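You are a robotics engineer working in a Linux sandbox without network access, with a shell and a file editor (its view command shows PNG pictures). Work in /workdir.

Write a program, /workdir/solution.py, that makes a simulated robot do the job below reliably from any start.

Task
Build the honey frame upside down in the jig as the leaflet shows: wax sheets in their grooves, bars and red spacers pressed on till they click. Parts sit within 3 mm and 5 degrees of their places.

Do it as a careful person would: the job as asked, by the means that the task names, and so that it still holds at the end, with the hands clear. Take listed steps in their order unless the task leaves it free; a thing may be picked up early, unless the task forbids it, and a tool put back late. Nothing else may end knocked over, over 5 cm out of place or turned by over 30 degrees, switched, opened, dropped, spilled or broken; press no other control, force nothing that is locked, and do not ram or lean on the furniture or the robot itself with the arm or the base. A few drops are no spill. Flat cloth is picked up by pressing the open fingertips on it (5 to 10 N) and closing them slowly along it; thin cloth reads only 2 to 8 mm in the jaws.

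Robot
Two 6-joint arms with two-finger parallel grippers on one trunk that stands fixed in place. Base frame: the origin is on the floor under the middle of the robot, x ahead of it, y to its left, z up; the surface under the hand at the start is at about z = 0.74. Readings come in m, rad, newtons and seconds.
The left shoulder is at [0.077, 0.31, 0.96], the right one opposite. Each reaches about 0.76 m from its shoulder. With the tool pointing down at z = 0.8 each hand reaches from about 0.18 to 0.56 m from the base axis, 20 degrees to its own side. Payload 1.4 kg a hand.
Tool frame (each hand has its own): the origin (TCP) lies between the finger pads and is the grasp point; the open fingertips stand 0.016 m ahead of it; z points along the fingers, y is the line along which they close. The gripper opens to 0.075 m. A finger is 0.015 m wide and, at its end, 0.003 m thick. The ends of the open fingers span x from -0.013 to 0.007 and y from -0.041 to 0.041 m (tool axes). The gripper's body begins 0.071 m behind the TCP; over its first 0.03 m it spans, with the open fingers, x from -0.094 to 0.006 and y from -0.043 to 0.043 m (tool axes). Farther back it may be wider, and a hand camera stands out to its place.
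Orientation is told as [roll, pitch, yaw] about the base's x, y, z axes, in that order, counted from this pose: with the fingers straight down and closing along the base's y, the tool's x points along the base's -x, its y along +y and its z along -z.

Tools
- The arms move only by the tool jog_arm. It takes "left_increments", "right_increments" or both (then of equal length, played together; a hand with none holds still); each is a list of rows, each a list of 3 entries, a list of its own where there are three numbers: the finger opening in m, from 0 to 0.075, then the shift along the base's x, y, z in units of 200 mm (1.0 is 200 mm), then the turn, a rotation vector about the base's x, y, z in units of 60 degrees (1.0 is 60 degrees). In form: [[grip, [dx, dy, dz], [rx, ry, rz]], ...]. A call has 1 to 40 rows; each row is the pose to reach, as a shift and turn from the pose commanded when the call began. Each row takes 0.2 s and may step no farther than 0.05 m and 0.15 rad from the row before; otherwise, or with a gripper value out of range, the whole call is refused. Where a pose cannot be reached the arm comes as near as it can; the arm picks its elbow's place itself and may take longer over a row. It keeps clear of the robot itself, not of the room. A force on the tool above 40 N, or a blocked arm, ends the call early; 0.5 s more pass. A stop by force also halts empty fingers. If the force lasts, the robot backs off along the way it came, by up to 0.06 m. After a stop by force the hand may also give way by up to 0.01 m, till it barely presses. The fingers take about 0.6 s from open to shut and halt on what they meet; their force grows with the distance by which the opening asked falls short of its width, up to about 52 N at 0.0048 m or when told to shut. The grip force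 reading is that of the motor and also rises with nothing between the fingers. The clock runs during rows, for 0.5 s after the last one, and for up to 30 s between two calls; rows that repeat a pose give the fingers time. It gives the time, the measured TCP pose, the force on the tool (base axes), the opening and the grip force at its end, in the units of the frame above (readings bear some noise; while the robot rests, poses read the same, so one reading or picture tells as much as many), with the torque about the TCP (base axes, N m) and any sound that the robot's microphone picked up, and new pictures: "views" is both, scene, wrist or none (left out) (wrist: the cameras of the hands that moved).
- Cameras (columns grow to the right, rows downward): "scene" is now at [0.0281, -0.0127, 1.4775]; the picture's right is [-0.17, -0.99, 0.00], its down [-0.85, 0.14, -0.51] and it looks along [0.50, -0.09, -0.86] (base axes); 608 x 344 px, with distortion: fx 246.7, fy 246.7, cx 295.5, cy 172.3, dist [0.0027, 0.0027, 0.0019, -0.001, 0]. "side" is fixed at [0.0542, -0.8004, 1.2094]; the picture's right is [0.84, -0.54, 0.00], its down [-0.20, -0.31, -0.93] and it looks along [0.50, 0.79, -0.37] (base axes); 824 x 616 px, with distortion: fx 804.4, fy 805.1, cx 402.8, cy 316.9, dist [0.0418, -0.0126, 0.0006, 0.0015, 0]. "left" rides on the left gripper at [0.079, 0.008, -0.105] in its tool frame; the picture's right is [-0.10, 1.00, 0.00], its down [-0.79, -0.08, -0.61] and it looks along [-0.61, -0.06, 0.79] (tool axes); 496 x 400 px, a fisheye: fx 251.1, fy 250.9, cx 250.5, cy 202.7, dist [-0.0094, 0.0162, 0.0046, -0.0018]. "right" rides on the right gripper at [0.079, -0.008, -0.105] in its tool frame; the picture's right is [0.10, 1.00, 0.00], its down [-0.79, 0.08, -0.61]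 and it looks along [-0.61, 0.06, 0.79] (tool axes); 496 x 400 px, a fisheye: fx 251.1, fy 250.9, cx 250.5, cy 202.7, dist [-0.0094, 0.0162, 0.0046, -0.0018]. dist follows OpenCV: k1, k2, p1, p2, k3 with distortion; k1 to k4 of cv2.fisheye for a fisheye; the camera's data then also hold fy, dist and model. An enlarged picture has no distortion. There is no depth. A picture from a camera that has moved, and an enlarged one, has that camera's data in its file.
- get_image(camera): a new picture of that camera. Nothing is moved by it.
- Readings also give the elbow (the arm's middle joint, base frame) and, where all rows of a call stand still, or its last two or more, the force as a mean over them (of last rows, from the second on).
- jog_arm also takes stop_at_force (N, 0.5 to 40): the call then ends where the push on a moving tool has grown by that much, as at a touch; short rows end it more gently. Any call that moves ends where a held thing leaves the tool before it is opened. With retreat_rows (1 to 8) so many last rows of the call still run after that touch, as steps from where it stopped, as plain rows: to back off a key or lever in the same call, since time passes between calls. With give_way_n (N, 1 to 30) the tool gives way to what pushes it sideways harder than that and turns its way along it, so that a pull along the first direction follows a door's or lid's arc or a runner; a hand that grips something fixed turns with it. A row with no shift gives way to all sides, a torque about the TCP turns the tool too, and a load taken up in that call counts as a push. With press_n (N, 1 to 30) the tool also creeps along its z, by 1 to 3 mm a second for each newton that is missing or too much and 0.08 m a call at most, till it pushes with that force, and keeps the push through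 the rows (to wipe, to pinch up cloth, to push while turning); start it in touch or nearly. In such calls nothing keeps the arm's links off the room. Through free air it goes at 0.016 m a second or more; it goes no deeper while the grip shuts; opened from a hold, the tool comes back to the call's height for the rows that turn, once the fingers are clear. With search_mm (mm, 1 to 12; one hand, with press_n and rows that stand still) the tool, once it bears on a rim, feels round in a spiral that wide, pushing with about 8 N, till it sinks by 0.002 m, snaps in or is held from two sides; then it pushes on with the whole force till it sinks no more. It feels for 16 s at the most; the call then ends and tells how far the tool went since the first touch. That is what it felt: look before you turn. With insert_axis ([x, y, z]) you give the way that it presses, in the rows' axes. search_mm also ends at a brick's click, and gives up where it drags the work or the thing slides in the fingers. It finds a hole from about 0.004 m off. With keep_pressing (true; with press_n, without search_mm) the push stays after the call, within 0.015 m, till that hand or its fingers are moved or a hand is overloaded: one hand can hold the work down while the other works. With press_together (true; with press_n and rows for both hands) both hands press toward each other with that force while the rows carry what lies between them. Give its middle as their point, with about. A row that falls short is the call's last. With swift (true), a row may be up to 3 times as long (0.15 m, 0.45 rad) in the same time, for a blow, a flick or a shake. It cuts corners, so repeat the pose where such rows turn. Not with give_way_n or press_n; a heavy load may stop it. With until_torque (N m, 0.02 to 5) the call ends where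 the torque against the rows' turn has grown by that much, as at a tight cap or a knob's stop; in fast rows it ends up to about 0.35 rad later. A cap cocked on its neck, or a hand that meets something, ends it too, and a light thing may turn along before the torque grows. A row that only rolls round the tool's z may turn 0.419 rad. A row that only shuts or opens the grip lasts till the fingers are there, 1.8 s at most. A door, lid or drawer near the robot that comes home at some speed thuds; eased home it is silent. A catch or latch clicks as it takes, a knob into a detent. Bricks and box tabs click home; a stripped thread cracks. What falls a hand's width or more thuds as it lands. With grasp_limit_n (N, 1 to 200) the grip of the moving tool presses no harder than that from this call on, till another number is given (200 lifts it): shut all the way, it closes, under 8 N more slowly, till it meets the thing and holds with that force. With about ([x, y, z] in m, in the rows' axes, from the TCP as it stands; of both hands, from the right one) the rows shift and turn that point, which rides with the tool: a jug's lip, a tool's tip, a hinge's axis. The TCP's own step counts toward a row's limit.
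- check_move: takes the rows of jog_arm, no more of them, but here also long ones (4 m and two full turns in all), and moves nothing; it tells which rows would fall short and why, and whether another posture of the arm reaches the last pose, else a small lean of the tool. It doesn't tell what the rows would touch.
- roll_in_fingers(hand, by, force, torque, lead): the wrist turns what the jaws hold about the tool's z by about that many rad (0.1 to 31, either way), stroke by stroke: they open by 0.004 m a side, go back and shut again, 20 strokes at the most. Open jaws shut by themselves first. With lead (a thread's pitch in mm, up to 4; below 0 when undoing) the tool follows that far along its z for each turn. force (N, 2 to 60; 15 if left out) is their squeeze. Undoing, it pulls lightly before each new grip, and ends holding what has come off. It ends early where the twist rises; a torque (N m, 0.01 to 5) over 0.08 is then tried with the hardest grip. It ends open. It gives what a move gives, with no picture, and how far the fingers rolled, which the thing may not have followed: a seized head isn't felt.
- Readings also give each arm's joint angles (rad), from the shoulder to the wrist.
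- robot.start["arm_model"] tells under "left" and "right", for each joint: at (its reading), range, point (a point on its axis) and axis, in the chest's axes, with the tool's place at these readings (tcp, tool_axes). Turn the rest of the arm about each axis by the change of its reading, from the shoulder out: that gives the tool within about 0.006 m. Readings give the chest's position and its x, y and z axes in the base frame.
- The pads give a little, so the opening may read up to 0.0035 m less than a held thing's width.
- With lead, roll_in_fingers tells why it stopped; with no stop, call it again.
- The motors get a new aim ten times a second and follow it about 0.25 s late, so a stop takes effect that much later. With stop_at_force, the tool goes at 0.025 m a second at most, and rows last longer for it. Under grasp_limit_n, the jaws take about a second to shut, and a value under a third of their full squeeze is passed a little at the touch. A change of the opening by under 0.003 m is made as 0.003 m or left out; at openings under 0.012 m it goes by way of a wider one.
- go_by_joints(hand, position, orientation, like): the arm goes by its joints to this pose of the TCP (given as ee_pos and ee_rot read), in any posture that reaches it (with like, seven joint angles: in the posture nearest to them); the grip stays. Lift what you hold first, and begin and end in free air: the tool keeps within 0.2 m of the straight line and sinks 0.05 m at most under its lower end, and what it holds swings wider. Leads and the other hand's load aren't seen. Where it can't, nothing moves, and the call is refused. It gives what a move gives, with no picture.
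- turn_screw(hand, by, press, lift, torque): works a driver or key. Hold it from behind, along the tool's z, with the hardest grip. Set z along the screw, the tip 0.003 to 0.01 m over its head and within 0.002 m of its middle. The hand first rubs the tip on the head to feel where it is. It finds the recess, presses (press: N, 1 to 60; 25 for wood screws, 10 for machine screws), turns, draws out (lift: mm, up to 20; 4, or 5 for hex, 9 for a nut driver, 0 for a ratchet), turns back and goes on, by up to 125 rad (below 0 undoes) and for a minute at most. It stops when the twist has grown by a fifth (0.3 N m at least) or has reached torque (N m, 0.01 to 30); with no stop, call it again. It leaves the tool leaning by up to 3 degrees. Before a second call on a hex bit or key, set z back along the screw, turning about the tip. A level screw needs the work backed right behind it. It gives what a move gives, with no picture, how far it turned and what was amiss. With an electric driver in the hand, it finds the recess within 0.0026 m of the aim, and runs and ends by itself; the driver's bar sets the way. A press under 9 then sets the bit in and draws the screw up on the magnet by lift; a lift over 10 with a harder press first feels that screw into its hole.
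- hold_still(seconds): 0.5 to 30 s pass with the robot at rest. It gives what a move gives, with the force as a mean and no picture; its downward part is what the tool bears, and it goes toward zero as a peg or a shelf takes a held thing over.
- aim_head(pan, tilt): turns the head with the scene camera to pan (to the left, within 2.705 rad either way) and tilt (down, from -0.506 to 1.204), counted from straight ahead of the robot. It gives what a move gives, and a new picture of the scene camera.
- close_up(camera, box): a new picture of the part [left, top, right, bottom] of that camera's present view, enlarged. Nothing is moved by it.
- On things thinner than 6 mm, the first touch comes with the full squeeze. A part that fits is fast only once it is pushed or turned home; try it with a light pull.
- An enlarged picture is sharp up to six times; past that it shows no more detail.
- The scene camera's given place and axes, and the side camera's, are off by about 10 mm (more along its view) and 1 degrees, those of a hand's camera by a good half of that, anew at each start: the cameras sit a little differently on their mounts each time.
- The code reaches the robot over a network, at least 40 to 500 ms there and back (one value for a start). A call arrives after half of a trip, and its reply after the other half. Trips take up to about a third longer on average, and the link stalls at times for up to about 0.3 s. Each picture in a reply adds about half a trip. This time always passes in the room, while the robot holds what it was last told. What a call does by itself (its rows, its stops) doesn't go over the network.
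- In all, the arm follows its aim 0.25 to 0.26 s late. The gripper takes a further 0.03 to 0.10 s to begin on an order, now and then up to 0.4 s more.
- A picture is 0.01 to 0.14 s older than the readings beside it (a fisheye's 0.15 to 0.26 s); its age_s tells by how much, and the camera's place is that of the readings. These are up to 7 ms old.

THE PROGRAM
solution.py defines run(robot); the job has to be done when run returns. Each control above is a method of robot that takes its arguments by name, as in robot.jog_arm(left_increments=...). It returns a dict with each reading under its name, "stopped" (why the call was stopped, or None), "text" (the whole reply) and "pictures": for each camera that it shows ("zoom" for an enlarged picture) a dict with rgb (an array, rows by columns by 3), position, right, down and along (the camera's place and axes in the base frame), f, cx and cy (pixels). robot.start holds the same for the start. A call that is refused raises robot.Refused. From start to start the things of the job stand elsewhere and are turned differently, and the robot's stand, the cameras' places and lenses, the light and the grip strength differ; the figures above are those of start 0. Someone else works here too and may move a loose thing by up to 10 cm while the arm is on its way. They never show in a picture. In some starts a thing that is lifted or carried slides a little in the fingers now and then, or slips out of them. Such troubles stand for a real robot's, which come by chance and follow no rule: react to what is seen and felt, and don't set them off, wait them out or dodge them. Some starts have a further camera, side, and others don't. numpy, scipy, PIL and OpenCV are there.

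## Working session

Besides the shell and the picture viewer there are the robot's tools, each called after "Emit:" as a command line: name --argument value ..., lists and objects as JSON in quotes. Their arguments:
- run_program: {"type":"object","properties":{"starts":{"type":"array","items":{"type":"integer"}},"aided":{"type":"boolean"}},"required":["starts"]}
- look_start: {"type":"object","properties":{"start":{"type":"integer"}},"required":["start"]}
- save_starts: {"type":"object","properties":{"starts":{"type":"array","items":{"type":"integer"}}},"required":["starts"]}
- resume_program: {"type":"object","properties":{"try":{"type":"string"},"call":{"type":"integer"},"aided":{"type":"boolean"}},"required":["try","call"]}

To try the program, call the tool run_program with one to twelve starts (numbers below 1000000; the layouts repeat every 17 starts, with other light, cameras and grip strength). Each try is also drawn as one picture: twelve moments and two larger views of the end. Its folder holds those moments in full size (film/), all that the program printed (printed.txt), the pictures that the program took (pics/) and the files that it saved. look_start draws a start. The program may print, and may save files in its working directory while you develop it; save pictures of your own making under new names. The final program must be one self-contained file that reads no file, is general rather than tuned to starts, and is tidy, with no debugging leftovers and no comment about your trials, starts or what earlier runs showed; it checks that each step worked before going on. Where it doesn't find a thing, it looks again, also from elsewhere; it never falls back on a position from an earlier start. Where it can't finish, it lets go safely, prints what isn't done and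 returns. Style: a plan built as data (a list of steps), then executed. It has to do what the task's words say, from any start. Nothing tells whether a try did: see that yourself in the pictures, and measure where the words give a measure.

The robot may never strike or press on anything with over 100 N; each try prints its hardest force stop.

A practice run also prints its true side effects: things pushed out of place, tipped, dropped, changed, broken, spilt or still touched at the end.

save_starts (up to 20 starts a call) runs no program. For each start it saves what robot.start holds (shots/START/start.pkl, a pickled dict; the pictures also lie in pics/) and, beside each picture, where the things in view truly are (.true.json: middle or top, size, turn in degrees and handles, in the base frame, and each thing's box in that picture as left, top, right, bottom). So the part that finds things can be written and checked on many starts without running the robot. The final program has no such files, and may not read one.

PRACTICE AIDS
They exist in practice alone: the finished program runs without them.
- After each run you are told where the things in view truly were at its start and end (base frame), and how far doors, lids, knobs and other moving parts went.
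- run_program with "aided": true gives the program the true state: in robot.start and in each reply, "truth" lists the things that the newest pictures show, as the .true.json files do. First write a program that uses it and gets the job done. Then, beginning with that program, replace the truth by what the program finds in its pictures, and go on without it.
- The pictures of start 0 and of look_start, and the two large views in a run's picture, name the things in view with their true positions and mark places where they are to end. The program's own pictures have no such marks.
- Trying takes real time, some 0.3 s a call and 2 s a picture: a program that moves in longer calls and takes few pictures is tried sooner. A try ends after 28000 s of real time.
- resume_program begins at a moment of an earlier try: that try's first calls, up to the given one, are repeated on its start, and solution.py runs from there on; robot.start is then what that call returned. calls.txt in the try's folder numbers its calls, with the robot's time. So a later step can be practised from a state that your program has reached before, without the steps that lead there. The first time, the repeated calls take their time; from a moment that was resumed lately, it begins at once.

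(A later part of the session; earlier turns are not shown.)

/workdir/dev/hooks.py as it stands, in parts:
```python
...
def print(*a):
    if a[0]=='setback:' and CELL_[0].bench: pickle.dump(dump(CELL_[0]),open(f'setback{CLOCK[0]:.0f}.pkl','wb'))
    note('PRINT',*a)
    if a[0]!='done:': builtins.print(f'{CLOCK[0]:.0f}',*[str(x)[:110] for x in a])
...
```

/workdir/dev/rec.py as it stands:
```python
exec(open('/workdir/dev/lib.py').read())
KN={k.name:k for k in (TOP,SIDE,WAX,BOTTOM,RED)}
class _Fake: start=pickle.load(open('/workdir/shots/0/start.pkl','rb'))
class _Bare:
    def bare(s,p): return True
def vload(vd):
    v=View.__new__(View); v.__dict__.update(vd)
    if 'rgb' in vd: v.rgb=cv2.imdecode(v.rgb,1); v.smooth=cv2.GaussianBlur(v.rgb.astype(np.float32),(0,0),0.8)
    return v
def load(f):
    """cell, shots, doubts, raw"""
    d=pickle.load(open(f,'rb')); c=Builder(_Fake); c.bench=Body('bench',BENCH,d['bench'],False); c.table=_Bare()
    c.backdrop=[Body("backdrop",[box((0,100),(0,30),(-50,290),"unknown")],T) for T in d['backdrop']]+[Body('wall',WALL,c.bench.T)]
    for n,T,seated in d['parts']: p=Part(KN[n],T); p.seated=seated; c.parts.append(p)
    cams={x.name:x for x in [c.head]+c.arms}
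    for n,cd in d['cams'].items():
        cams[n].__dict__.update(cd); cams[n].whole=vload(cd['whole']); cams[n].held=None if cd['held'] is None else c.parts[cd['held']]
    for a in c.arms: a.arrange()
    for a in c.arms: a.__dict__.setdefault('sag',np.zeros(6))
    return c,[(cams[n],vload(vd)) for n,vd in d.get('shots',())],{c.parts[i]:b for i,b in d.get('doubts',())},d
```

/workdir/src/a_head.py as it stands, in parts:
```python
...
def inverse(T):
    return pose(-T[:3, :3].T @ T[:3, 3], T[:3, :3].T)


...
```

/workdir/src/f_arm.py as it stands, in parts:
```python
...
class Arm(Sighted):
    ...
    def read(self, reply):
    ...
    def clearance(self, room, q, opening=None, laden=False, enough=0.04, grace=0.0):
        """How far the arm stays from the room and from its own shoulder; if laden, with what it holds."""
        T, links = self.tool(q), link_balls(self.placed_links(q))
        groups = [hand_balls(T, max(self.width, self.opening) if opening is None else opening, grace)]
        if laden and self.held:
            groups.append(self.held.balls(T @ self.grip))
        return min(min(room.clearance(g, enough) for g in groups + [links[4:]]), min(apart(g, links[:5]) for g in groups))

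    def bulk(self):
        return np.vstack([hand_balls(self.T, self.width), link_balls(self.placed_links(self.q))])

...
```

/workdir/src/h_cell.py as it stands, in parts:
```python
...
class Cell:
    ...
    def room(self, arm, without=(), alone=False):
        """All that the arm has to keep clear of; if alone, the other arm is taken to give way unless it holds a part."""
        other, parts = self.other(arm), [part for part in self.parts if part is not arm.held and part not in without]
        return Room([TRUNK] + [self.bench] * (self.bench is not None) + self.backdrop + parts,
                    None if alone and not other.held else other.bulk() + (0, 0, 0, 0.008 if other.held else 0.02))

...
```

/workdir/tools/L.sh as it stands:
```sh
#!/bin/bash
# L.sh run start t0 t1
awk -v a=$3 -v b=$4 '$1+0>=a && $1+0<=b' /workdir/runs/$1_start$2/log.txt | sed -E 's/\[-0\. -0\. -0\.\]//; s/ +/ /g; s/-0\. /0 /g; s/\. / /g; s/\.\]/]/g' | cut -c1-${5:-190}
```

View /workdir/start0/pics/000_side.png

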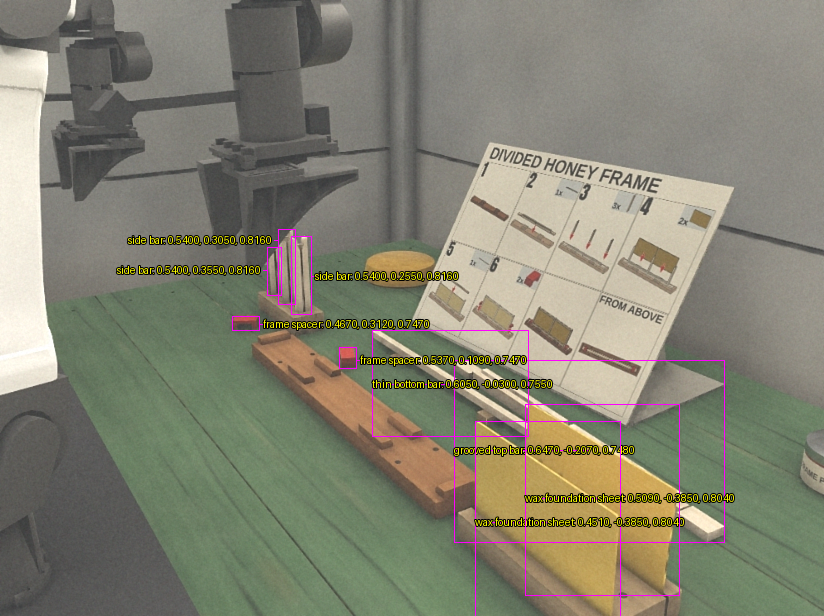

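```bash
cd /workdir; cat > /tmp/t4.py <<'E'
exec(open('/workdir/dev/lib.py').read())
for d in sorted(glob.glob('runs/028_start*')+glob.glob('runs/026_start*')):
    fs=sorted(glob.glob(d+'/v*.pkl')); r=pickle.load(open(fs[min(len(fs)-1,35)],'rb')); B=r['bench']; y0=round((B[1,3]+0.03)/0.05)*0.05-0.03
    print(d[5:],'bench err',((B[:2,3]-(0.465,y0))*1e3).round(),'%.1f'%np.degrees(np.arctan2(B[1,0],B[0,0])),*[f"| {np.degrees(r['cams'][n]['errors'][:6]).round(1)} {(r['cams'][n]['errors'][6:9]*1e3).round()}" for n in('left','right')])
E
python3 /tmp/t4.py | sed 's/  */ /g'
```

```text
026_start17 bench err [-4. 11.] 0.0 | [-0.3 0.3 0. 0. 2.3 2. ] [-4. 10. 0.] | [ 0.1 0.3 -0.4 -1. -0.9 -1.1] [-10. 10. 1.]
026_start20 bench err [ -3. -19.] -0.6 | [-0.6 0.2 -0.1 0.4 2.2 -1.8] [ 2. -18. 1.] | [-0.1 0.3 -0.1 -0.2 -2.1 -4.4] [ -8. -16. 1.]
026_start21 bench err [-14. 1.] -0.1 | [-0.2 0.4 0.1 -0.1 1.1 -2. ] [-14. -1. 2.] | [ 0.3 -0. 0.5 2.3 -1.7 -0.6] [-3. 2. 0.]
026_start23 bench err [ -8. -11.] -1.5 | [-1. 0.2 0.2 1. 2.2 0.4] [ 5. -3. -2.] | [-0.6 0.1 0.2 0.8 -1.2 0.2] [-11. 0. 0.]
026_start25 bench err [ 7. 11.] 0.4 | [ 0.4 0. 0.5 -3.6 -1.3 0.8] [-9. 9. 2.] | [ 0.1 0.4 0.5 3.3 1.4 -3.7] [25. 1. -1.]
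026_start28 bench err [ 2. -8.] -0.2 | [ 0.1 -0.1 0.6 4. -1. 0.7] [21. -5. -1.] | [ 0.2 0.3 0.5 0.4 -2.2 -0.8] [ 6. -6. 2.]
026_start30 bench err [-5. 9.] -0.0 | [ 0.3 0.1 0.3 -1.3 -2.2 -1.3] [-9. 9. 2.] | [-0.1 0.4 0.3 3.1 -0.5 -5.2] [ 9. 6. -0.]
026_start33 bench err [ 8. -9.] 0.1 | [ 0.1 0.2 0.5 2.9 0.7 -0.6] [ 20. -14. -1.] | [-0.2 0.2 -0.2 -1.9 1.1 -0.9] [ -1. -10. -0.]
028_start34 bench err [-0. -1.] 0.2 | [-0.3 0.3 0.2 -0.1 2.4 1.7] [-1. -4. 1.] | [ 0.2 0.3 0.1 -1.3 -0.9 -1.2] [-5. -1. 0.]
028_start35 bench err [ 2. -4.] -0.4 | [ 0.3 0.1 1.3 6.9 -1.1 0.4] [37. -2. -0.] | [-0.3 -0.2 0. -0.6 0.4 -2.8] [-2. -5. 0.]
028_start36 bench err [-6. 5.] 0.0 | [-0.1 -0.1 0.3 -0.1 0.9 5.4] [-6. 6. -1.] | [ 0.1 0.6 -0.3 -0.6 -0.1 -7.5] [-9. -2. 1.]
028_start37 bench err [-12. -2.] -0.1 | [-0.5 0.1 0.3 0.2 2.3 -1.6] [-9. -4. 2.] | [ 0.2 0.3 0.1 -0.4 -2.1 -4.6] [-15. -2. 0.]
028_start38 bench err [-6. 13.] 0.2 | [-0.1 0.2 0.4 -0.3 1.2 -2. ] [-7. 9. 2.] | [ 0.4 -0.1 0.7 2.2 -1.8 -0.6] [ 7. 12. -1.]
028_start39 bench err [16. -2.] -0.5 | [-0.4 0.6 0.1 3.7 -1. -0.6] [33. 5. -2.] | [-0.2 -0.1 1.5 4.5 -0.6 2.4] [36. 6. -2.]
028_start40 bench err [ -7. -12.] 0.6 | [-0.1 0.1 0.7 0.7 2.2 0.3] [ -5. -18. -0.] | [ 0.4 0.1 0.4 0.6 -1.1 0.2] [ -1. -13. 0.]
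028_start41 bench err [-3. 3.] 0.1 | [ 0. 0.4 0.2 2.8 -0.4 -0.1] [ 8. 3. -1.] | [ 0.2 0.6 0.2 2.1 -1.4 2.6] [ 7. 6. -1.]
028_start42 bench err [14. 8.] -0.3 | [ 0.1 0.2 0.4 -3.6 -1.3 0.8] [ 2. 12. 2.] | [-0.3 0.5 0.6 3.3 1.3 -3.5] [29. 5. -0.]
028_start43 bench err [-3. 19.] 0.7 | [ 0.2 0. 0.4 1.1 1.2 -4.1] [-1. 8. -1.] | [ 0.3 0.2 0.4 2.6 -0.6 -2.6] [13. 14. -1.]
028_start44 bench err [-5. -2.] -0.1 | [ 0.6 0.4 0.3 0.9 -4.4 1.2] [1. 5. 1.] | [ 0.3 0.4 -0.1 4. -1.2 -1.1] [11. -3. -2.]
028_start45 bench err [ 3. 15.] 0.7 | [ 0.5 0.1 0.3 4.1 -1. 0.6] [15. 12. -1.] | [ 0.6 0.4 0.6 0.4 -2.1 -0.8] [10. 12. 0.]
```

```bash
cd /workdir; tools/L.sh 028 37 215 420 170 | grep -v jaws
```

```text
 215.5 part [2.2 -176.7 29.1 -0.9 -0.6 0.3] [0 0 -2.4] w8.5 F[1.1 -2.2 3.4]
 218.0 part [0.7 -176.9 42.7 -4.1 0.2 -0.2] w8.5 F[0.5 -1.8 -0.7]
 218.0 v016 r:0.73/300 d1.0 l:0.95/96 d2.6 s:0.77/129 d0.5 | side bar 0.54 0.60/119 [-3 -178.5 41.7 -4.2 1.2 0 ] mv4.2 f15 t1.3
 224.3 steady l [0.3 0.5 -0.9 0.1 0 -0.1] miss0.8 w8.5 F[-0.3 0.7 0.3] 6s
 224.3 v017 r:0.75/307 d1.1 l:0.94/95 d1.4 s:0.75/128 d0.3 | side bar 0.58 0.63/124 [1.5 -175.3 40.9 -4 0 -0.2] mv1.4 f5 t0.5
 229.8 steady l [0.6 0.5 -0.3 0 0 0.1] miss0.8 w8.5 F[0.1 -0.4 -1.5] 6s
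 232.1 part [0.2 -177 34.8 -4.1 0 0 ] w8.5 F[0 0 1]
 234.9 part [-0.7 -173.1 28.8 -3.9 0.1 -0.2] [0 0.7 -1 ] w8.5 F[-0.8 1.3 1.3]
 237.7 part [0.5 -173.4 23.7 0.1 0 0 ] w8.5 F[-0.6 0.2 1.4]
 239.8 part [0.5 -174.6 21.9 -0.3 -0.2 0.1] w8.5 F[0.2 0.7 0.3]
 241.8 part [-0.1 -174.8 21.9 -0.2 -0.1 -0.1] w8.5 F[0.8 -2.4 1.3]
 241.8 == put done purchase 10.6 TRUE [0 -174 91] yaw -91.0 tilt 0 est [-0.2 -174.5 91.9]
 244.1 slide l [-0.5 -0.4 -2.6 0.2 0.2 -0.2] miss1.1 w8.5 F[1.7 -2.3 5.3] push 7
 246.5 slide l [-1 0.5 -6 0.6 0.2 -0.3] miss2.7 w8.5 F[1.1 -3.2 11.5] push 13
 249.6 slide l [-1.2 1.2 -5.9 0.4 0.2 -0.3] miss3.0 w8.5 F[2.5 -3.6 10.7] push 13
 253.1 == press done clicks 0 TRUE [0 -174 93] yaw -90.0 tilt 1 est [0.4 -174.4 94.1]
 257.7 slide l [-0.3 -0.7 -0.4 -0.3 -0.1 0.1] miss0.8 w22.5 F[4.3 -7.6 -2.4]
 257.7 == let_go done TRUE [0 -174 91] yaw -90.0 tilt 0 est [0.4 -174.4 94.1]
 257.7 v018 r:0.74/237 d1.6 l:0.83/163 d1.8 s:0.77/150 d0.9 | side bar 0.58 0.68/147 [0.3 -173.7 21.6 -0.2 0 0.2] mv1.6 f5 t0.5
 257.7 ### press side bar [0 0 0] r0.29@[0,0,80] w9 t5 k0
 267.2 travel r 2 [0.21 0.7 -0.53 -0.24 0.02 -0.13] [-5 9 -54 29 16 9] w30.5 F[3.3 0.1 1.6]
 267.2 v019 r:0.71/214 d1.6 s:0.73/149 d0.6 | side bar 0.58 0.70/124 [0.5 -173.7 22.4 -0.3 -0.5 0.2] mv0.8 f4 t0.3
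 271.8 steady r [0.1 0.9 0.8 0.1 1.1 0.4] miss0.9 w30.5 F[-3.4 -1 -1.1] 5s
 276.1 slide r [-2.1 0 10.9 0.1 0.9 0.3] miss3.9 w30.5 F[2.2 -0.4 5.2]
 290.9 steady r [-6.6 -1.8 6 -0.2 1.5 0 ] miss7.1 w30.5 F[-0.3 -1.5 3.2] 15s
 290.9 PRINT setback: the hand does not get to the side bar
 292.2 route left None t1.6
 298.8 travel r 1 [-0.59 -0.04 0.22 -0.18 0 -0.01] [10 22 -15 0 5 -10] w30.5 F[3.3 -1.5 1.9]
 310.5 travel l 3 [0.59 -0.04 0.22 -0.18 0 0.01] [-8 5 -11 -4 7 13] w22.5 F[1.6 0.1 1.7]
 311.8 v020 s:0.48/234 d0.0 s:0.61/246 d0.0 s:0.42/304 d0.0 | top bar NOT 0.01 0.09/274 [0 0 20 0 0 0] mv0.0 f9 t1.0 stray top bar 8
 311.8 find top bar scene v021 [-22.7 16.8 21.3 -1.9 -10.1 19.4] TRUE [-24 17 30] yaw -71.0 tilt 11 est [-24.1 16.8 29.1] | 0.77/66@[-24,17,29]u1 0.75/65@[-24,17,29]u1 0.
 311.8 PRINT undone: lay the top bar in the jig, groove up
 311.8 ##### top bar SEAT [0 0 20 0 0 0] r0.11@[0,25,8] w22 t18 k10 t0.1
 323.7 travel r 2 [0.73 0.84 -0.24 -0.65 -0.26 -1.9 ] [-9 -14 6 -2 19 7] w43.5 F[-2.3 -2.2 0.3]
 323.7 v022 r:0.88/47 d2.4 r:0.90/140 d2.4 s:0.63/27 d0.9 s:0.83/70 d0.9 s:0.79/64 d0.9 | top bar 0.77 0.79/415 [-22.6 17.3 22.3 -1.9 -11.1 19.3] mv1.2 f4 t0.5
 329.4 steady r [0.1 0.5 -0.2 0.4 0.4 0.1] miss0.5 w43.5 F[0.3 0.9 0.3] 6s
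 331.7 slide r [-0.1 1.8 0.6 0.2 0.2 -0.1] miss1.8 w43.5 F[-0.9 0.1 1.4]
 335.5 steady r [0.5 -0.1 -1.9 0.2 0.1 -0.1] miss0.8 w43.5 F[1.8 1.8 -0.3] 4s
 337.9 == grasp done TRUE [-23 18 30] yaw -71.0 tilt 11 est [-24.2 17.3 30.2]
 340.4 slide r [-0.7 0.6 -0.9 -0.1 0.4 0 ] miss1.1 w21.5 F[2.1 1.9 -1.5]
 340.4 v023 r:0.24/4 d0.4 r:0.94/92 d0.4 s:0.55/23 d0.5 s:0.93/59 d0.5 s:0.78/40 d0.5 | top bar 0.84 0.86/320 [-22.6 18.1 41.5 -1.6 -10.9 19.2] mv1.0 f4 t0.5
 340.4 == lift done purchase 6.9 TRUE [-24 18 49] yaw -71.0 tilt 11 est [-24.1 18.1 49.3]
 353.0 travel r 1 [0.55 0.92 -0.39 -0.63 0.2 1.08] [6 3 -15 20 -12 -9] w21.5 F[-3.9 -1.8 -0.5]
 360.7 travel l 1 [-0.82 0.17 1.1 -2.15 0.65 0.53] [2 -13 -15 25 -5 -3] w22.5 F[1.1 0 1.6]
 360.7 v024 l:0.86/158 d1.1 l:0.92/128 d1.1 l:0.89/150 d1.1 r:0.72/25 d1.8 r:0.88/44 d1.8 s:0.91/87 d1.1 s:0.59/34 d1.1 s:0.72/73 d1.1 | top bar 0.68 0.73/533 [-0.8 -0.2 
 375.2 steady r [0.8 0.5 -0.5 0 0.1 0.1] miss1.3 w21.5 F[0.1 -0.7 -1.4] 14s
 375.2 v025 l:0.81/132 d0.7 l:0.82/93 d0.7 l:0.77/107 d0.7 r:0.79/17 d1.0 r:0.88/43 d1.0 s:0.85/84 d0.3 s:0.51/48 d0.3 s:0.65/81 d0.3 | top bar 0.60 0.64/559 [1 -0.5 34 0
 381.3 part [0.4 -0.4 27.5 0.1 0.2 179.7] w21.5 F[0.4 0.1 -0.3]
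 383.7 part [1 -0.5 22.7 0.1 0.1 -180 ] w21.5 F[4 2.6 0.5]
 385.9 part [0.5 -0.1 22.3 -0.1 0.1 -180 ] w21.5 F[-5.9 -3.2 1 ]
 385.9 == put done purchase 7.0 TRUE [1 0 30] yaw 90.0 tilt 0 est [0.6 -0.1 30.3]
 390.3 slide r [0.3 0 2.1 0.1 0 -0.3] miss0.7 w35.5 F[0.5 0.4 0 ]
 390.3 == let_go done TRUE [0 0 28] yaw 90.0 tilt 0 est [0.6 -0.1 30.3]
 390.3 v026 l:0.87/108 d0.7 l:0.89/75 d0.7 l:0.88/81 d0.7 r:0.91/117 d0.4 r:0.91/117 d0.4 s:0.78/116 d0.6 s:0.66/59 d0.6 s:0.68/116 d0.6 | top bar 0.64 0.77/826 [0.6 0.2 
 390.3 PRINT done: lay the top bar in the jig, groove up
 390.3 ##### side bar SEAT [0 -173.5 20 0 0 0 ] r0.15@[0,0,115] w22 t5 k0 t0.6
 397.8 travel r 2 [0.29 0.61 -0.38 -0.25 0.12 1.35] [3 25 -29 21 5 -3] w43.5 F[3.9 0.5 0.7]
 397.8 v027 r:0.82/168 d0.0 s:0.75/259 d0.0 | side bar NOT 0.04 0.15/122 [0.5 -173.7 22.4 -0.3 -0.5 0.2] mv0.0 f12 t0.9 stray side bar 3
 397.8 PRINT setback: the side bar is not seen where it should be
 408.3 travel l 1 [0.59 -0.04 0.22 -0.18 0 0.01] [-10 2 6 -5 9 12] w22.5 F[-2.9 -2 -2.3]
 416.2 travel r 1 [-0.59 -0.04 0.22 -0.18 0 -0.01] [12 20 -23 4 5 2] w43.5 F[3.1 -0.6 1.1]
 416.2 v028 s:0.85/261 d0.8 s:0.83/259 d0.8 s:0.81/299 d0.8 | top bar 0.73 0.88/372 [0.8 0.3 20 -1.5 0.1 180 ] mv0.9 f3 t0.3
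 416.2 find side bar scene v029 [-39.5 -186 4.5 45 -97.9 -98 ] TRUE [-93 -140 4] yaw -31.0 tilt 90 est [-92.6 -140.4 4.5] | 0.64/19@[75,335,76]u1 0.67/21@[75,385,76]u1 0.
 416.2 ##### side bar SEAT [0 -173.5 20 0 0 0 ] r0.35@[0,4,115] w22 t40 k0 t0.2
```

```bash
cd /workdir; cat > /tmp/t2.py <<'E'
exec(open('/workdir/dev/rec.py').read())
for f in ('v019','setback291'):
    c,sh,db,raw=load(f'runs/028_start37/{f}.pkl'); l,r=c.arms
    A,B=l.bulk(),r.bulk(); D=cdist(A[:,:3],B[:,:3])-A[:,3:]-B[:,3]; i,j=np.unravel_index(D.argmin(),D.shape)
    print(f,l.q,r.q,'apart',D.min(),i,j,len(A),A[i],B[j],'clear',r.clearance(c.room(r,alone=True),r.q),gap(np.eye(4),inverse(c.bench.T)@r.T)*[1e3,1e3,1e3,57,57,57])
    print([ (t['name'],t['centre'],t['yaw'],t['tilt']) for t in raw['truth'] if 'side' in t['name'] or 'top' in t['name']])
E
python3 /tmp/t2.py; ls runs/028_start37/film
```

```text
v019 [-1.18  1.07 -0.31 -1.99  1.12  0.36] [ 0.2   0.71 -0.59 -0.21  0.03 -0.12] apart 0.036115962099301534 325 312 326 [ 0.25 -0.21  1.02  0.04] [ 0.19 -0.27  1.11  0.06] clear 0.031238600417149404 [   3.09 -174.48  207.63   -1.02  173.54    1.1 ]
[('grooved top bar', [0.465, -0.03, 0.768], -90.0, 0), ('side bar', [0.54, 0.355, 0.816], -90.0, 0), ('side bar', [0.54, 0.305, 0.816], -90.0, 0), ('side bar', [0.465, -0.204, 0.831], -90.0, 0)]
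setback291 [-1.18  1.07 -0.31 -1.99  1.12  0.36] [ 0.21  0.72 -0.24 -0.53  0.02 -0.14] apart -0.018223440937763548 270 299 326 [ 0.34 -0.19  0.96  0.02] [ 0.35 -0.19  0.96  0.01] clear 0.009079405333242824 [  -7.68 -175.1   118.36   -0.24  175.2    -0.72]
[('grooved top bar', [0.465, -0.03, 0.768], -90.0, 0), ('side bar', [0.54, 0.355, 0.816], -90.0, 0), ('side bar', [0.54, 0.305, 0.816], -90.0, 0), ('side bar', [0.465, -0.204, 0.831], -90.0, 0)]
00_0s.png
01_40s.png
02_84s.png
03_146s.png
04_213s.png
05_299s.png
06_419s.png
07_587s.png
08_766s.png
09_949s.png
10_1118s.png
11_1273s.png
```

View /workdir/runs/028_start37/v019.jpg

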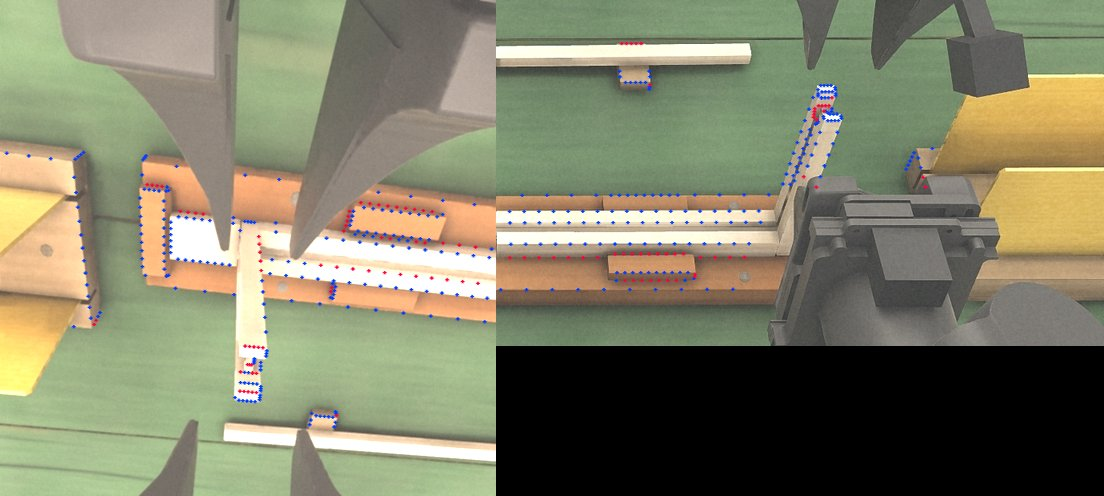

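```bash
cd /workdir; grep -n 'pop\|snap\|### press\|PRINT' runs/028_start38/log.txt | cut -c1-120 | sed 's/  */ /g'; tools/L.sh 028 43 600 712 170 | grep -v jaws
```

```text
54: 131.8 PRINT done: lay the top bar in the jig, groove up
80: 217.7 >> heard: snap
86: 225.3 PRINT done: press on the right side bar
150: 405.8 >> heard: snap
156: 414.2 PRINT done: press on the middle side bar
181: 471.4 >> heard: snap
187: 479.5 PRINT done: press on the left side bar
221: 587.0 PRINT done: slide the left wax sheet into its grooves
255: 678.0 PRINT done: slide the right wax sheet into its grooves
267: 718.2 >> heard: pop
269: 721.1 >> heard: snap
283: 770.4 >> heard: snap, pop
293: 786.9 ### press bottom bar [0. 0. 0.] r0.95@[0,-20,4] w10 t20 k0
313: 835.8 ### press bottom bar [0. -173. 0.] r0.67@[0,-154,8] w10 t10 k0
334: 878.2 ### press bottom bar [0. 173. 0.] l0.70@[0,154,4] w10 t15 k0
348: 912.4 >> heard: snap
354: 919.6 PRINT done: press on the bottom bar
380: 987.8 >> heard: snap
386: 995.6 PRINT done: press on the left spacer
397:1015.6 PRINT setback: the hand does not get to the spacer
438:1076.9 PRINT setback: no clear way for the right arm
463:1173.0 >> heard: snap
465:1178.6 >> heard: pop
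471:1182.7 ### press spacer [0. 0. 14.8] poke r0.57@[-2,2,22] w0 t15 k4
481:1207.1 >> heard: snap
486:1213.0 PRINT done: press on the right spacer
 601.7 steady l [18.8 -9.4 -4.8 -2.7 -4.8 0.1] miss30.7 w21.1 F[6.1 -4.2 0.9] 13s
 601.7 v036 r:0.84/138 d0.7 l:0.78/116 d1.9 s:0.79/221 d1.4 | side bar 0.24 0.32/117 [26.4 159.7 36.1 0.6 -3.6 0.3] mv3.1 f15 t1.5
 615.2 steady l [12 -5.7 -0.7 -1.5 -3.1 0 ] miss19.2 w21.1 F[1.3 -1.2 -0.3] 14s
 615.2 v037 r:0.85/136 d0.4 l:0.73/120 d1.4 s:0.81/188 d0.4 | side bar 0.16 0.28/131 [19.1 168.6 41.7 2.1 -2.9 0.5] mv1.7 f15 t1.4
 628.6 steady l [5.2 -2.1 -4.4 -0.6 -1.3 0 ] miss8.1 w21.1 F[-0.9 -0.5 -0.1] 13s
 628.6 v038 r:0.86/159 d0.5 l:0.76/112 d0.3 s:0.85/170 d0.4 | side bar 0.16 0.24/114 [6.1 171.4 30.1 2.5 0.2 1.1] mv7.4 f15 t1.4 stray side bar 8
 642.2 steady l [2.1 -1.6 -0.1 -0.4 -0.8 0 ] miss4.3 w21.1 F[3.8 -1.5 0.6] 14s
 644.5 part [-0.5 177.4 36 4.4 0.3 -0.1] w21.1 F[1.9 -1.7 0.4]
 647.4 part [-0.2 167.3 29.6 3.2 0.5 0 ] [0 -0.7 -1 ] w21.1 F[-3 1.8 -0.5]
 650.5 part [-1.4 174.6 24.2 0.2 0.5 0 ] w21.1 F[0.2 0.5 -1.1]
 652.8 part [0.3 174.4 23.5 0.4 0.5 0 ] w21.1 F[4.1 -1.5 0.7]
 654.9 part [1 173.5 22.6 0 0.4 0 ] [0 0 -1.2] w21.1 F[6 -3.2 0.4]
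 657.0 part [2.4 170 23.7 -0.5 0 0 ] [0 0 -2.4] w21.1 F[1.5 -0.5 0.1]
 657.0 == put done purchase 4.4 TRUE [5 171 108] yaw -91.0 tilt 5 est [2.4 170.7 93.7]
 658.7 slide l [-0.4 -2.3 -2.2 -0.5 0.5 0 ] miss3.6 w21.1 F[3.5 -1.6 5.1] push 7
 660.8 slide l [-0.4 -2.5 -3.5 -0.7 0.5 0 ] miss4.2 w21.1 F[3.8 -2.3 9.6] push 13
 662.9 slide l [-0.5 -3.2 -4.6 -0.7 0.7 0 ] miss5.0 w21.1 F[-5.9 3.8 11 ] push 17
 665.2 slide l [-0.7 -3.5 -5.2 -0.8 0.6 0.1] miss5.6 w21.1 F[-1.4 0.8 15.8] push 21
 667.8 slide l [-0.2 -3.1 -6.1 -0.8 0.8 0.1] miss5.3 w21.1 F[0.8 -1.1 20.3] push 26
 670.3 slide l [-0.9 -3.5 -6.2 -0.9 0.8 0.1] miss6.0 w21.1 F[-1.1 1.4 20 ] push 26
 674.1 == press done clicks 2 TRUE [2 172 108] yaw -91.0 tilt 6 est [-1.2 172.7 94.6]
 675.6 PRINT setback: the left arm cannot go straight there
 678.5 PRINT setback: the left arm cannot go straight there
 681.3 PRINT setback: the left arm cannot go straight there
 690.7 travel l 2 [0.59 -0.04 0.22 -0.18 0 0.01] [-2 13 -19 13 5 -12] w63.2 F[2.2 0.8 0.9]
 702.0 travel r 2 [-0.59 -0.04 0.22 -0.18 0 -0.01] [14 6 -3 4 -12 -11] w35.7 F[-0.3 1.2 -2.1]
 702.0 ##### side bar SEAT [0 173.5 20 0 0 0 ] l0.16@[0,0,80] w9 t5 k0 t0.5
 708.1 travel l 1 [-0.33 0.74 -0.61 -0.23 0 0.41] [8 -11 -3 14 -7 -9] w30.3 F[-5.2 2.9 -1.4]
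 708.1 v039 l:0.66/251 d0.0 s:0.66/270 d0.0 | side bar NOT 0.10 0.11/125 [-2.6 172.5 24.6 -0.2 1.1 0.1] mv0.0 f12 t0.9
 708.1 PRINT setback: the side bar is not seen where it should be
```

```bash
cd /workdir; tools/L.sh 028 43 500 602 170 | grep -v jaws; echo; tools/L.sh 028 38 678 786 150| grep -v jaws;  tools/L.sh 028 38 1165 1183 150
```

```text
 504.4 steady l [0.8 -0.9 2.3 -0.1 -0.2 -0.1] miss1.7 w21.1 F[2.9 -0.5 0.5] 14s
 504.4 v031 r:0.84/179 d0.3 l:0.82/99 d0.7 s:0.91/147 d0.3 | side bar 0.25 0.33/93 [0 174.3 43.9 3.4 0.6 -0.2] mv1.7 f15 t1.5 stray side bar 3
 518.1 steady l [0.6 -0.2 2 -0.1 -0.3 0 ] miss1.3 w21.1 F[1.1 -0.2 -0.7] 14s
 520.6 part [-0.5 177.4 30.9 4.1 0.1 0 ] w21.1 F[-1.6 2.1 -0.6]
 523.3 part [0.8 168.5 29.6 3.2 0 0 ] [0 -0.7 -1 ] w21.1 F[4.5 -2.3 -0.2]
 526.4 part [6.9 165.6 27.3 -1.1 -1.5 -0.3] w21.1 F[-3.1 0.4 1 ]
 529.1 part [6.7 165.9 26.8 -1.2 -1.4 -0.1] w21.1 F[-2.5 -0.3 3.5]
 531.9 part [7.5 165.9 26.8 -1.3 -1.6 -0.2] [0 0 -1.2] w21.1 F[2.8 -2.1 4.4]
 534.7 part [7.2 165.9 26.4 -1.3 -1.6 -0.2] [0 0 -2.4] w21.1 F[0 -0.7 6.1]
 537.1 part [3 174.3 47.3 3.7 -0.3 0 ] w21.1 F[5.3 -1.6 1.9]
 539.3 travel r 1 [1.08 0.53 0.58 -2.07 -0.61 -1.26] [5 7 -23 35 -11 -0] w35.7 F[0.7 3.9 -2.4]
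 539.3 v032 r:0.89/134 d3.1 l:0.82/105 d1.1 s:0.90/184 d0.6 | side bar 0.22 0.31/104 [2 167.7 45.1 -0.9 -0.5 0.7] mv7.0 f15 t1.5
 549.2 steady l [-0.3 -0.5 -1.2 -0.1 0.2 0.1] miss0.9 w21.1 F[0.3 0.7 -1 ] 10s
 549.2 v033 r:0.87/157 d0.6 l:0.87/98 d1.1 s:0.89/171 d0.7 | side bar 0.20 0.30/96 [0.5 173.9 39.6 3.7 -0.1 0.1] mv2.3 f15 t1.4 stray side bar 3
 559.0 steady l [0 0.1 -0.5 0.1 0 0 ] miss0.4 w21.1 F[6.9 -3.4 0.7] 10s
 559.0 v034 r:0.88/155 d0.4 l:0.86/96 d1.0 s:0.87/170 d0.6 | side bar 0.15 0.30/107 [-0.4 177.6 39.7 4.4 -0.2 0.2] mv1.4 f15 t1.4
 572.4 steady l [-0.5 0.5 -1.4 0.2 0.2 0 ] miss1.2 w21.1 F[-2.9 1.4 -1.2] 13s
 574.6 part [-1.3 178.1 32.9 4.2 0.3 0 ] w21.1 F[6.6 -3.2 0.1]
 577.3 part [0.8 165.4 27.3 2.8 0.1 0 ] [0 -0.7 -1 ] w21.1 F[5.3 -2.3 1.1]
 580.6 part [3.5 164 26.3 -1.2 -1.1 -0.7] w21.1 F[2.8 -3.5 1.8]
 583.3 part [2.8 165.8 25.4 -1.1 -0.9 -0.3] [0 0 -1.2] w21.1 F[-5.7 0.8 2.4]
 586.0 part [4.5 165.2 25.3 -1.2 -1.2 -0.4] [0 0 -2.4] w21.1 F[6.8 -5.4 7.6]
 588.3 part [3.2 173.8 46.1 3.4 -0.7 -0.1] w21.1 F[1.2 0.1 1 ]
 588.3 v035 r:0.86/130 d1.2 l:0.81/105 d2.3 s:0.86/170 d0.4 | side bar 0.17 0.27/127 [8.1 170.6 47.3 1.2 -2.1 -0.6] mv6.0 f15 t1.4
 601.7 steady l [18.8 -9.4 -4.8 -2.7 -4.8 0.1] miss30.7 w21.1 F[6.1 -4.2 0.9] 13s
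 601.7 v036 r:0.84/138 d0.7 l:0.78/116 d1.9 s:0.79/221 d1.4 | side bar 0.24 0.32/117 [26.4 159.7 36.1 0.6 -3.6 0.3] mv3.1 f15 t1.5

 678.0 slide r [2.2 0.8 6.5 0.3 -0.7 -0.2] miss3.0 w15.1 F[0.7 -0.2 -0.9]
 678.0 == let_go done TRUE [0 -86 90] yaw 90.0 tilt 0 est [-0.3 -86.1 90.2]
 678.0 v040 l:0.61/250 d5.4 r:0.69/132 d0.7 s:0.71/203 d1.3 | wax sheet 0.54 0.60/34 [-0.1 -87.2 31.9 -0.2 0.5 179.8] mv0.3 f20 t2.8 stray left 3
 678.0 PRINT done: slide the right wax sheet into its grooves
 678.0 ##### bottom bar SEAT [0 0 150 0 0 0] r0.70@[0,-110,4] w10 t12 k6 t1.7
 691.9 travel r 2 [0.11 1.09 -0.61 -0.67 0.18 -1.73] [5 -6 -25 27 5 6] w32.2 F[-11.5 -0.4 -0.9]
 691.9 v041 r:0.91/68 d2.8 s:0.80/122 d2.2 s:0.68/124 d2.2 | bottom bar 0.79 0.83/89 [141.9 -19.2 10.1 -0.2 -0.8 -2.6] mv0.9 f4 t0.4
 696.5 steady r [-1.8 -0.2 -0.1 -0.3 0.7 0.1] miss1.8 w32.2 F[0.5 -0.2 -0.9] 5s
 698.9 slide r [-0.9 0 2.5 -0.2 0.6 0.3] miss1.2 w32.2 F[-7.2 -1.3 1.5]
 706.5 steady r [-0.3 0.4 0.1 0.1 0.2 0.1] miss0.5 w32.2 F[2.1 -0.4 -0.2] 8s
 709.3 == grasp done TRUE [141 -19 16] yaw -93.0 tilt 8 est [141.9 -19.2 15 ]
 711.9 slide r [-1 0 -1.3 -0.3 0.2 0 ] miss1.3 w9.4 F[-5.2 -0.7 -1.5]
 711.9 v042 r:0.91/121 d2.0 s:0.81/101 d0.4 s:0.70/131 d0.4 | bottom bar 0.82 0.87/65 [140 -17.8 28.1 -0.7 -8.3 -2.5] mv1.7 f4 t0.4
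 711.9 == lift done purchase 4.9 TRUE [139 -18 33] yaw -92.0 tilt 8 est [139.3 -17.8 32.9]
 718.2 >> heard: pop
 718.2 travel r 2 [0.2 0.55 -0.21 -0.39 0.21 -1.77] [-1 25 -29 24 -9 3] w9.4 F[4.9 1 0.5]
 721.1 >> heard: snap
 721.1 travel l 1 [-0.82 -0.24 0.84 -1.46 0.66 1.06] [-6 8 -18 0 -4 10] w22.3 F[1.6 -2.1 1.3]
 721.1 v043 l:0.79/116 d3.7 l:0.59/132 d3.7 r:0.94/60 d4.1 s:0.59/302 d1.0 s:0.65/149 d1.0 | bottom bar 0.53 0.74/119 [1.6 -5.2 165.9 -3.7 -0.6 0.1] m
 732.5 steady r [0.2 0.2 0.5 -0.2 0.3 -0.1] miss0.5 w9.4 F[0.5 0.3 -0.4] 11s
 732.5 v044 l:0.78/142 d1.3 l:0.65/132 d1.3 r:0.88/63 d2.6 s:0.70/312 d3.0 s:0.74/157 d3.0 | bottom bar 0.63 0.76/108 [1.1 2.6 166.7 0.1 0.3 0.2] mv3.
 744.9 steady r [0.3 0.4 0.5 0 0.1 0.1] miss0.6 w9.4 F[-0.6 -0.5 -0.5] 12s
 744.9 v045 l:0.79/139 d0.6 l:0.67/132 d0.6 r:0.90/60 d1.2 s:0.70/319 d1.4 s:0.74/157 d1.4 | bottom bar 0.60 0.76/111 [0.8 -1 165.4 -0.1 0.1 -0.2] mv1
 757.4 steady r [-0.2 -0.7 -1 0 0 -0.2] miss1.0 w9.4 F[-0.6 0.5 -1.1] 12s
 759.8 part [-0.8 0.7 155.2 0 0.3 -0.1] w9.4 F[-3.8 -1.1 -2 ]
 762.0 part [0.6 0.9 150.6 -0.1 -0.1 0 ] w9.4 F[-0.5 -0.4 0.9]
 762.0 == put done purchase 4.3 TRUE [1 1 155] yaw -90.0 tilt 3 est [0.6 0.9 155.5]
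 763.8 slide r [-0.9 -1 -1.7 -0.4 0.4 0.1] miss2.0 w9.4 F[-1.9 -0.5 4.7] push 7
 765.8 slide r [-0.5 -1.9 -2.5 -0.6 0.4 0 ] miss2.7 w9.4 F[1.5 0.8 10.8] push 13
 768.0 slide r [-1 -2.7 -3.9 -0.7 0.5 -0.1] miss3.6 w9.4 F[-0.9 0.6 13.5] push 17
 770.4 >> heard: snap, pop
 770.4 slide r [-1.5 -3.1 -4.8 -1 0.4 -0.1] miss4.5 w9.4 F[0 -0.6 17.3] push 21
 772.8 slide r [-2.5 -3.2 -6.3 -1.1 0.7 -0.1] miss5.4 w9.4 F[0.5 -0.5 21.2] push 25
 775.4 slide r [-3.4 -3.2 -7.9 -1.5 1 -0.1] miss6.7 w9.4 F[3 -0.2 24.8] push 29
 778.0 slide r [-3.2 -5.1 -8.3 -1.8 1 -0.2] miss8.0 w9.4 F[0 0 24] push 29
 782.6 == press done clicks 3 TRUE [0 0 155] yaw -90.0 tilt 3 est [0.8 0.3 154.6]
1167.0 slide r [-0.6 -4.4 -9 -3.6 1.2 -0.4] miss6.6 w39.4 F[2.9 2.3 23 ] push 25
1170.0 slide r [-0.7 -4.7 -9.8 -4.1 1.6 -0.5] miss7.1 w39.4 F[3.6 2.1 23.7] push 27
1173.0 >> heard: snap
1173.0 slide r [-0.7 -4.8 -10.2 -4.6 1.7 -0.7] miss7.5 w39.4 F[2.6 2.6 24.7] push 27
1178.6 >> heard: pop
1178.6 == press done clicks 5 TRUE [0 -190 32] yaw 91.0 tilt 1 est [0 -191 32.2]
1180.0 jaws r 53 w53.3 F[-2.3 1.2 0.7] 0.0
1182.7 slide r [-2.1 -0.4 -0.8 0.1 0 0.2] miss2.1 w53.3 F[2.2 -0.2 -1 ]
1182.7 == let_go done TRUE [0 -191 29] yaw 90.0 tilt 0 est [0 -191 32.2]
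1182.7 v068 l:0.77/210 d2.8 r:0.57/147 d1.9 s:0.83/179 d0.7 | spacer 0.77 0.81/74 [-0.2 -191 21.8 -0.3 -1 -179.5] mv1.6 f15 t1.5
1182.7 ### press spacer [0 0 14.8] poke r0.57@[-2,2,22] w0 t15 k4
```

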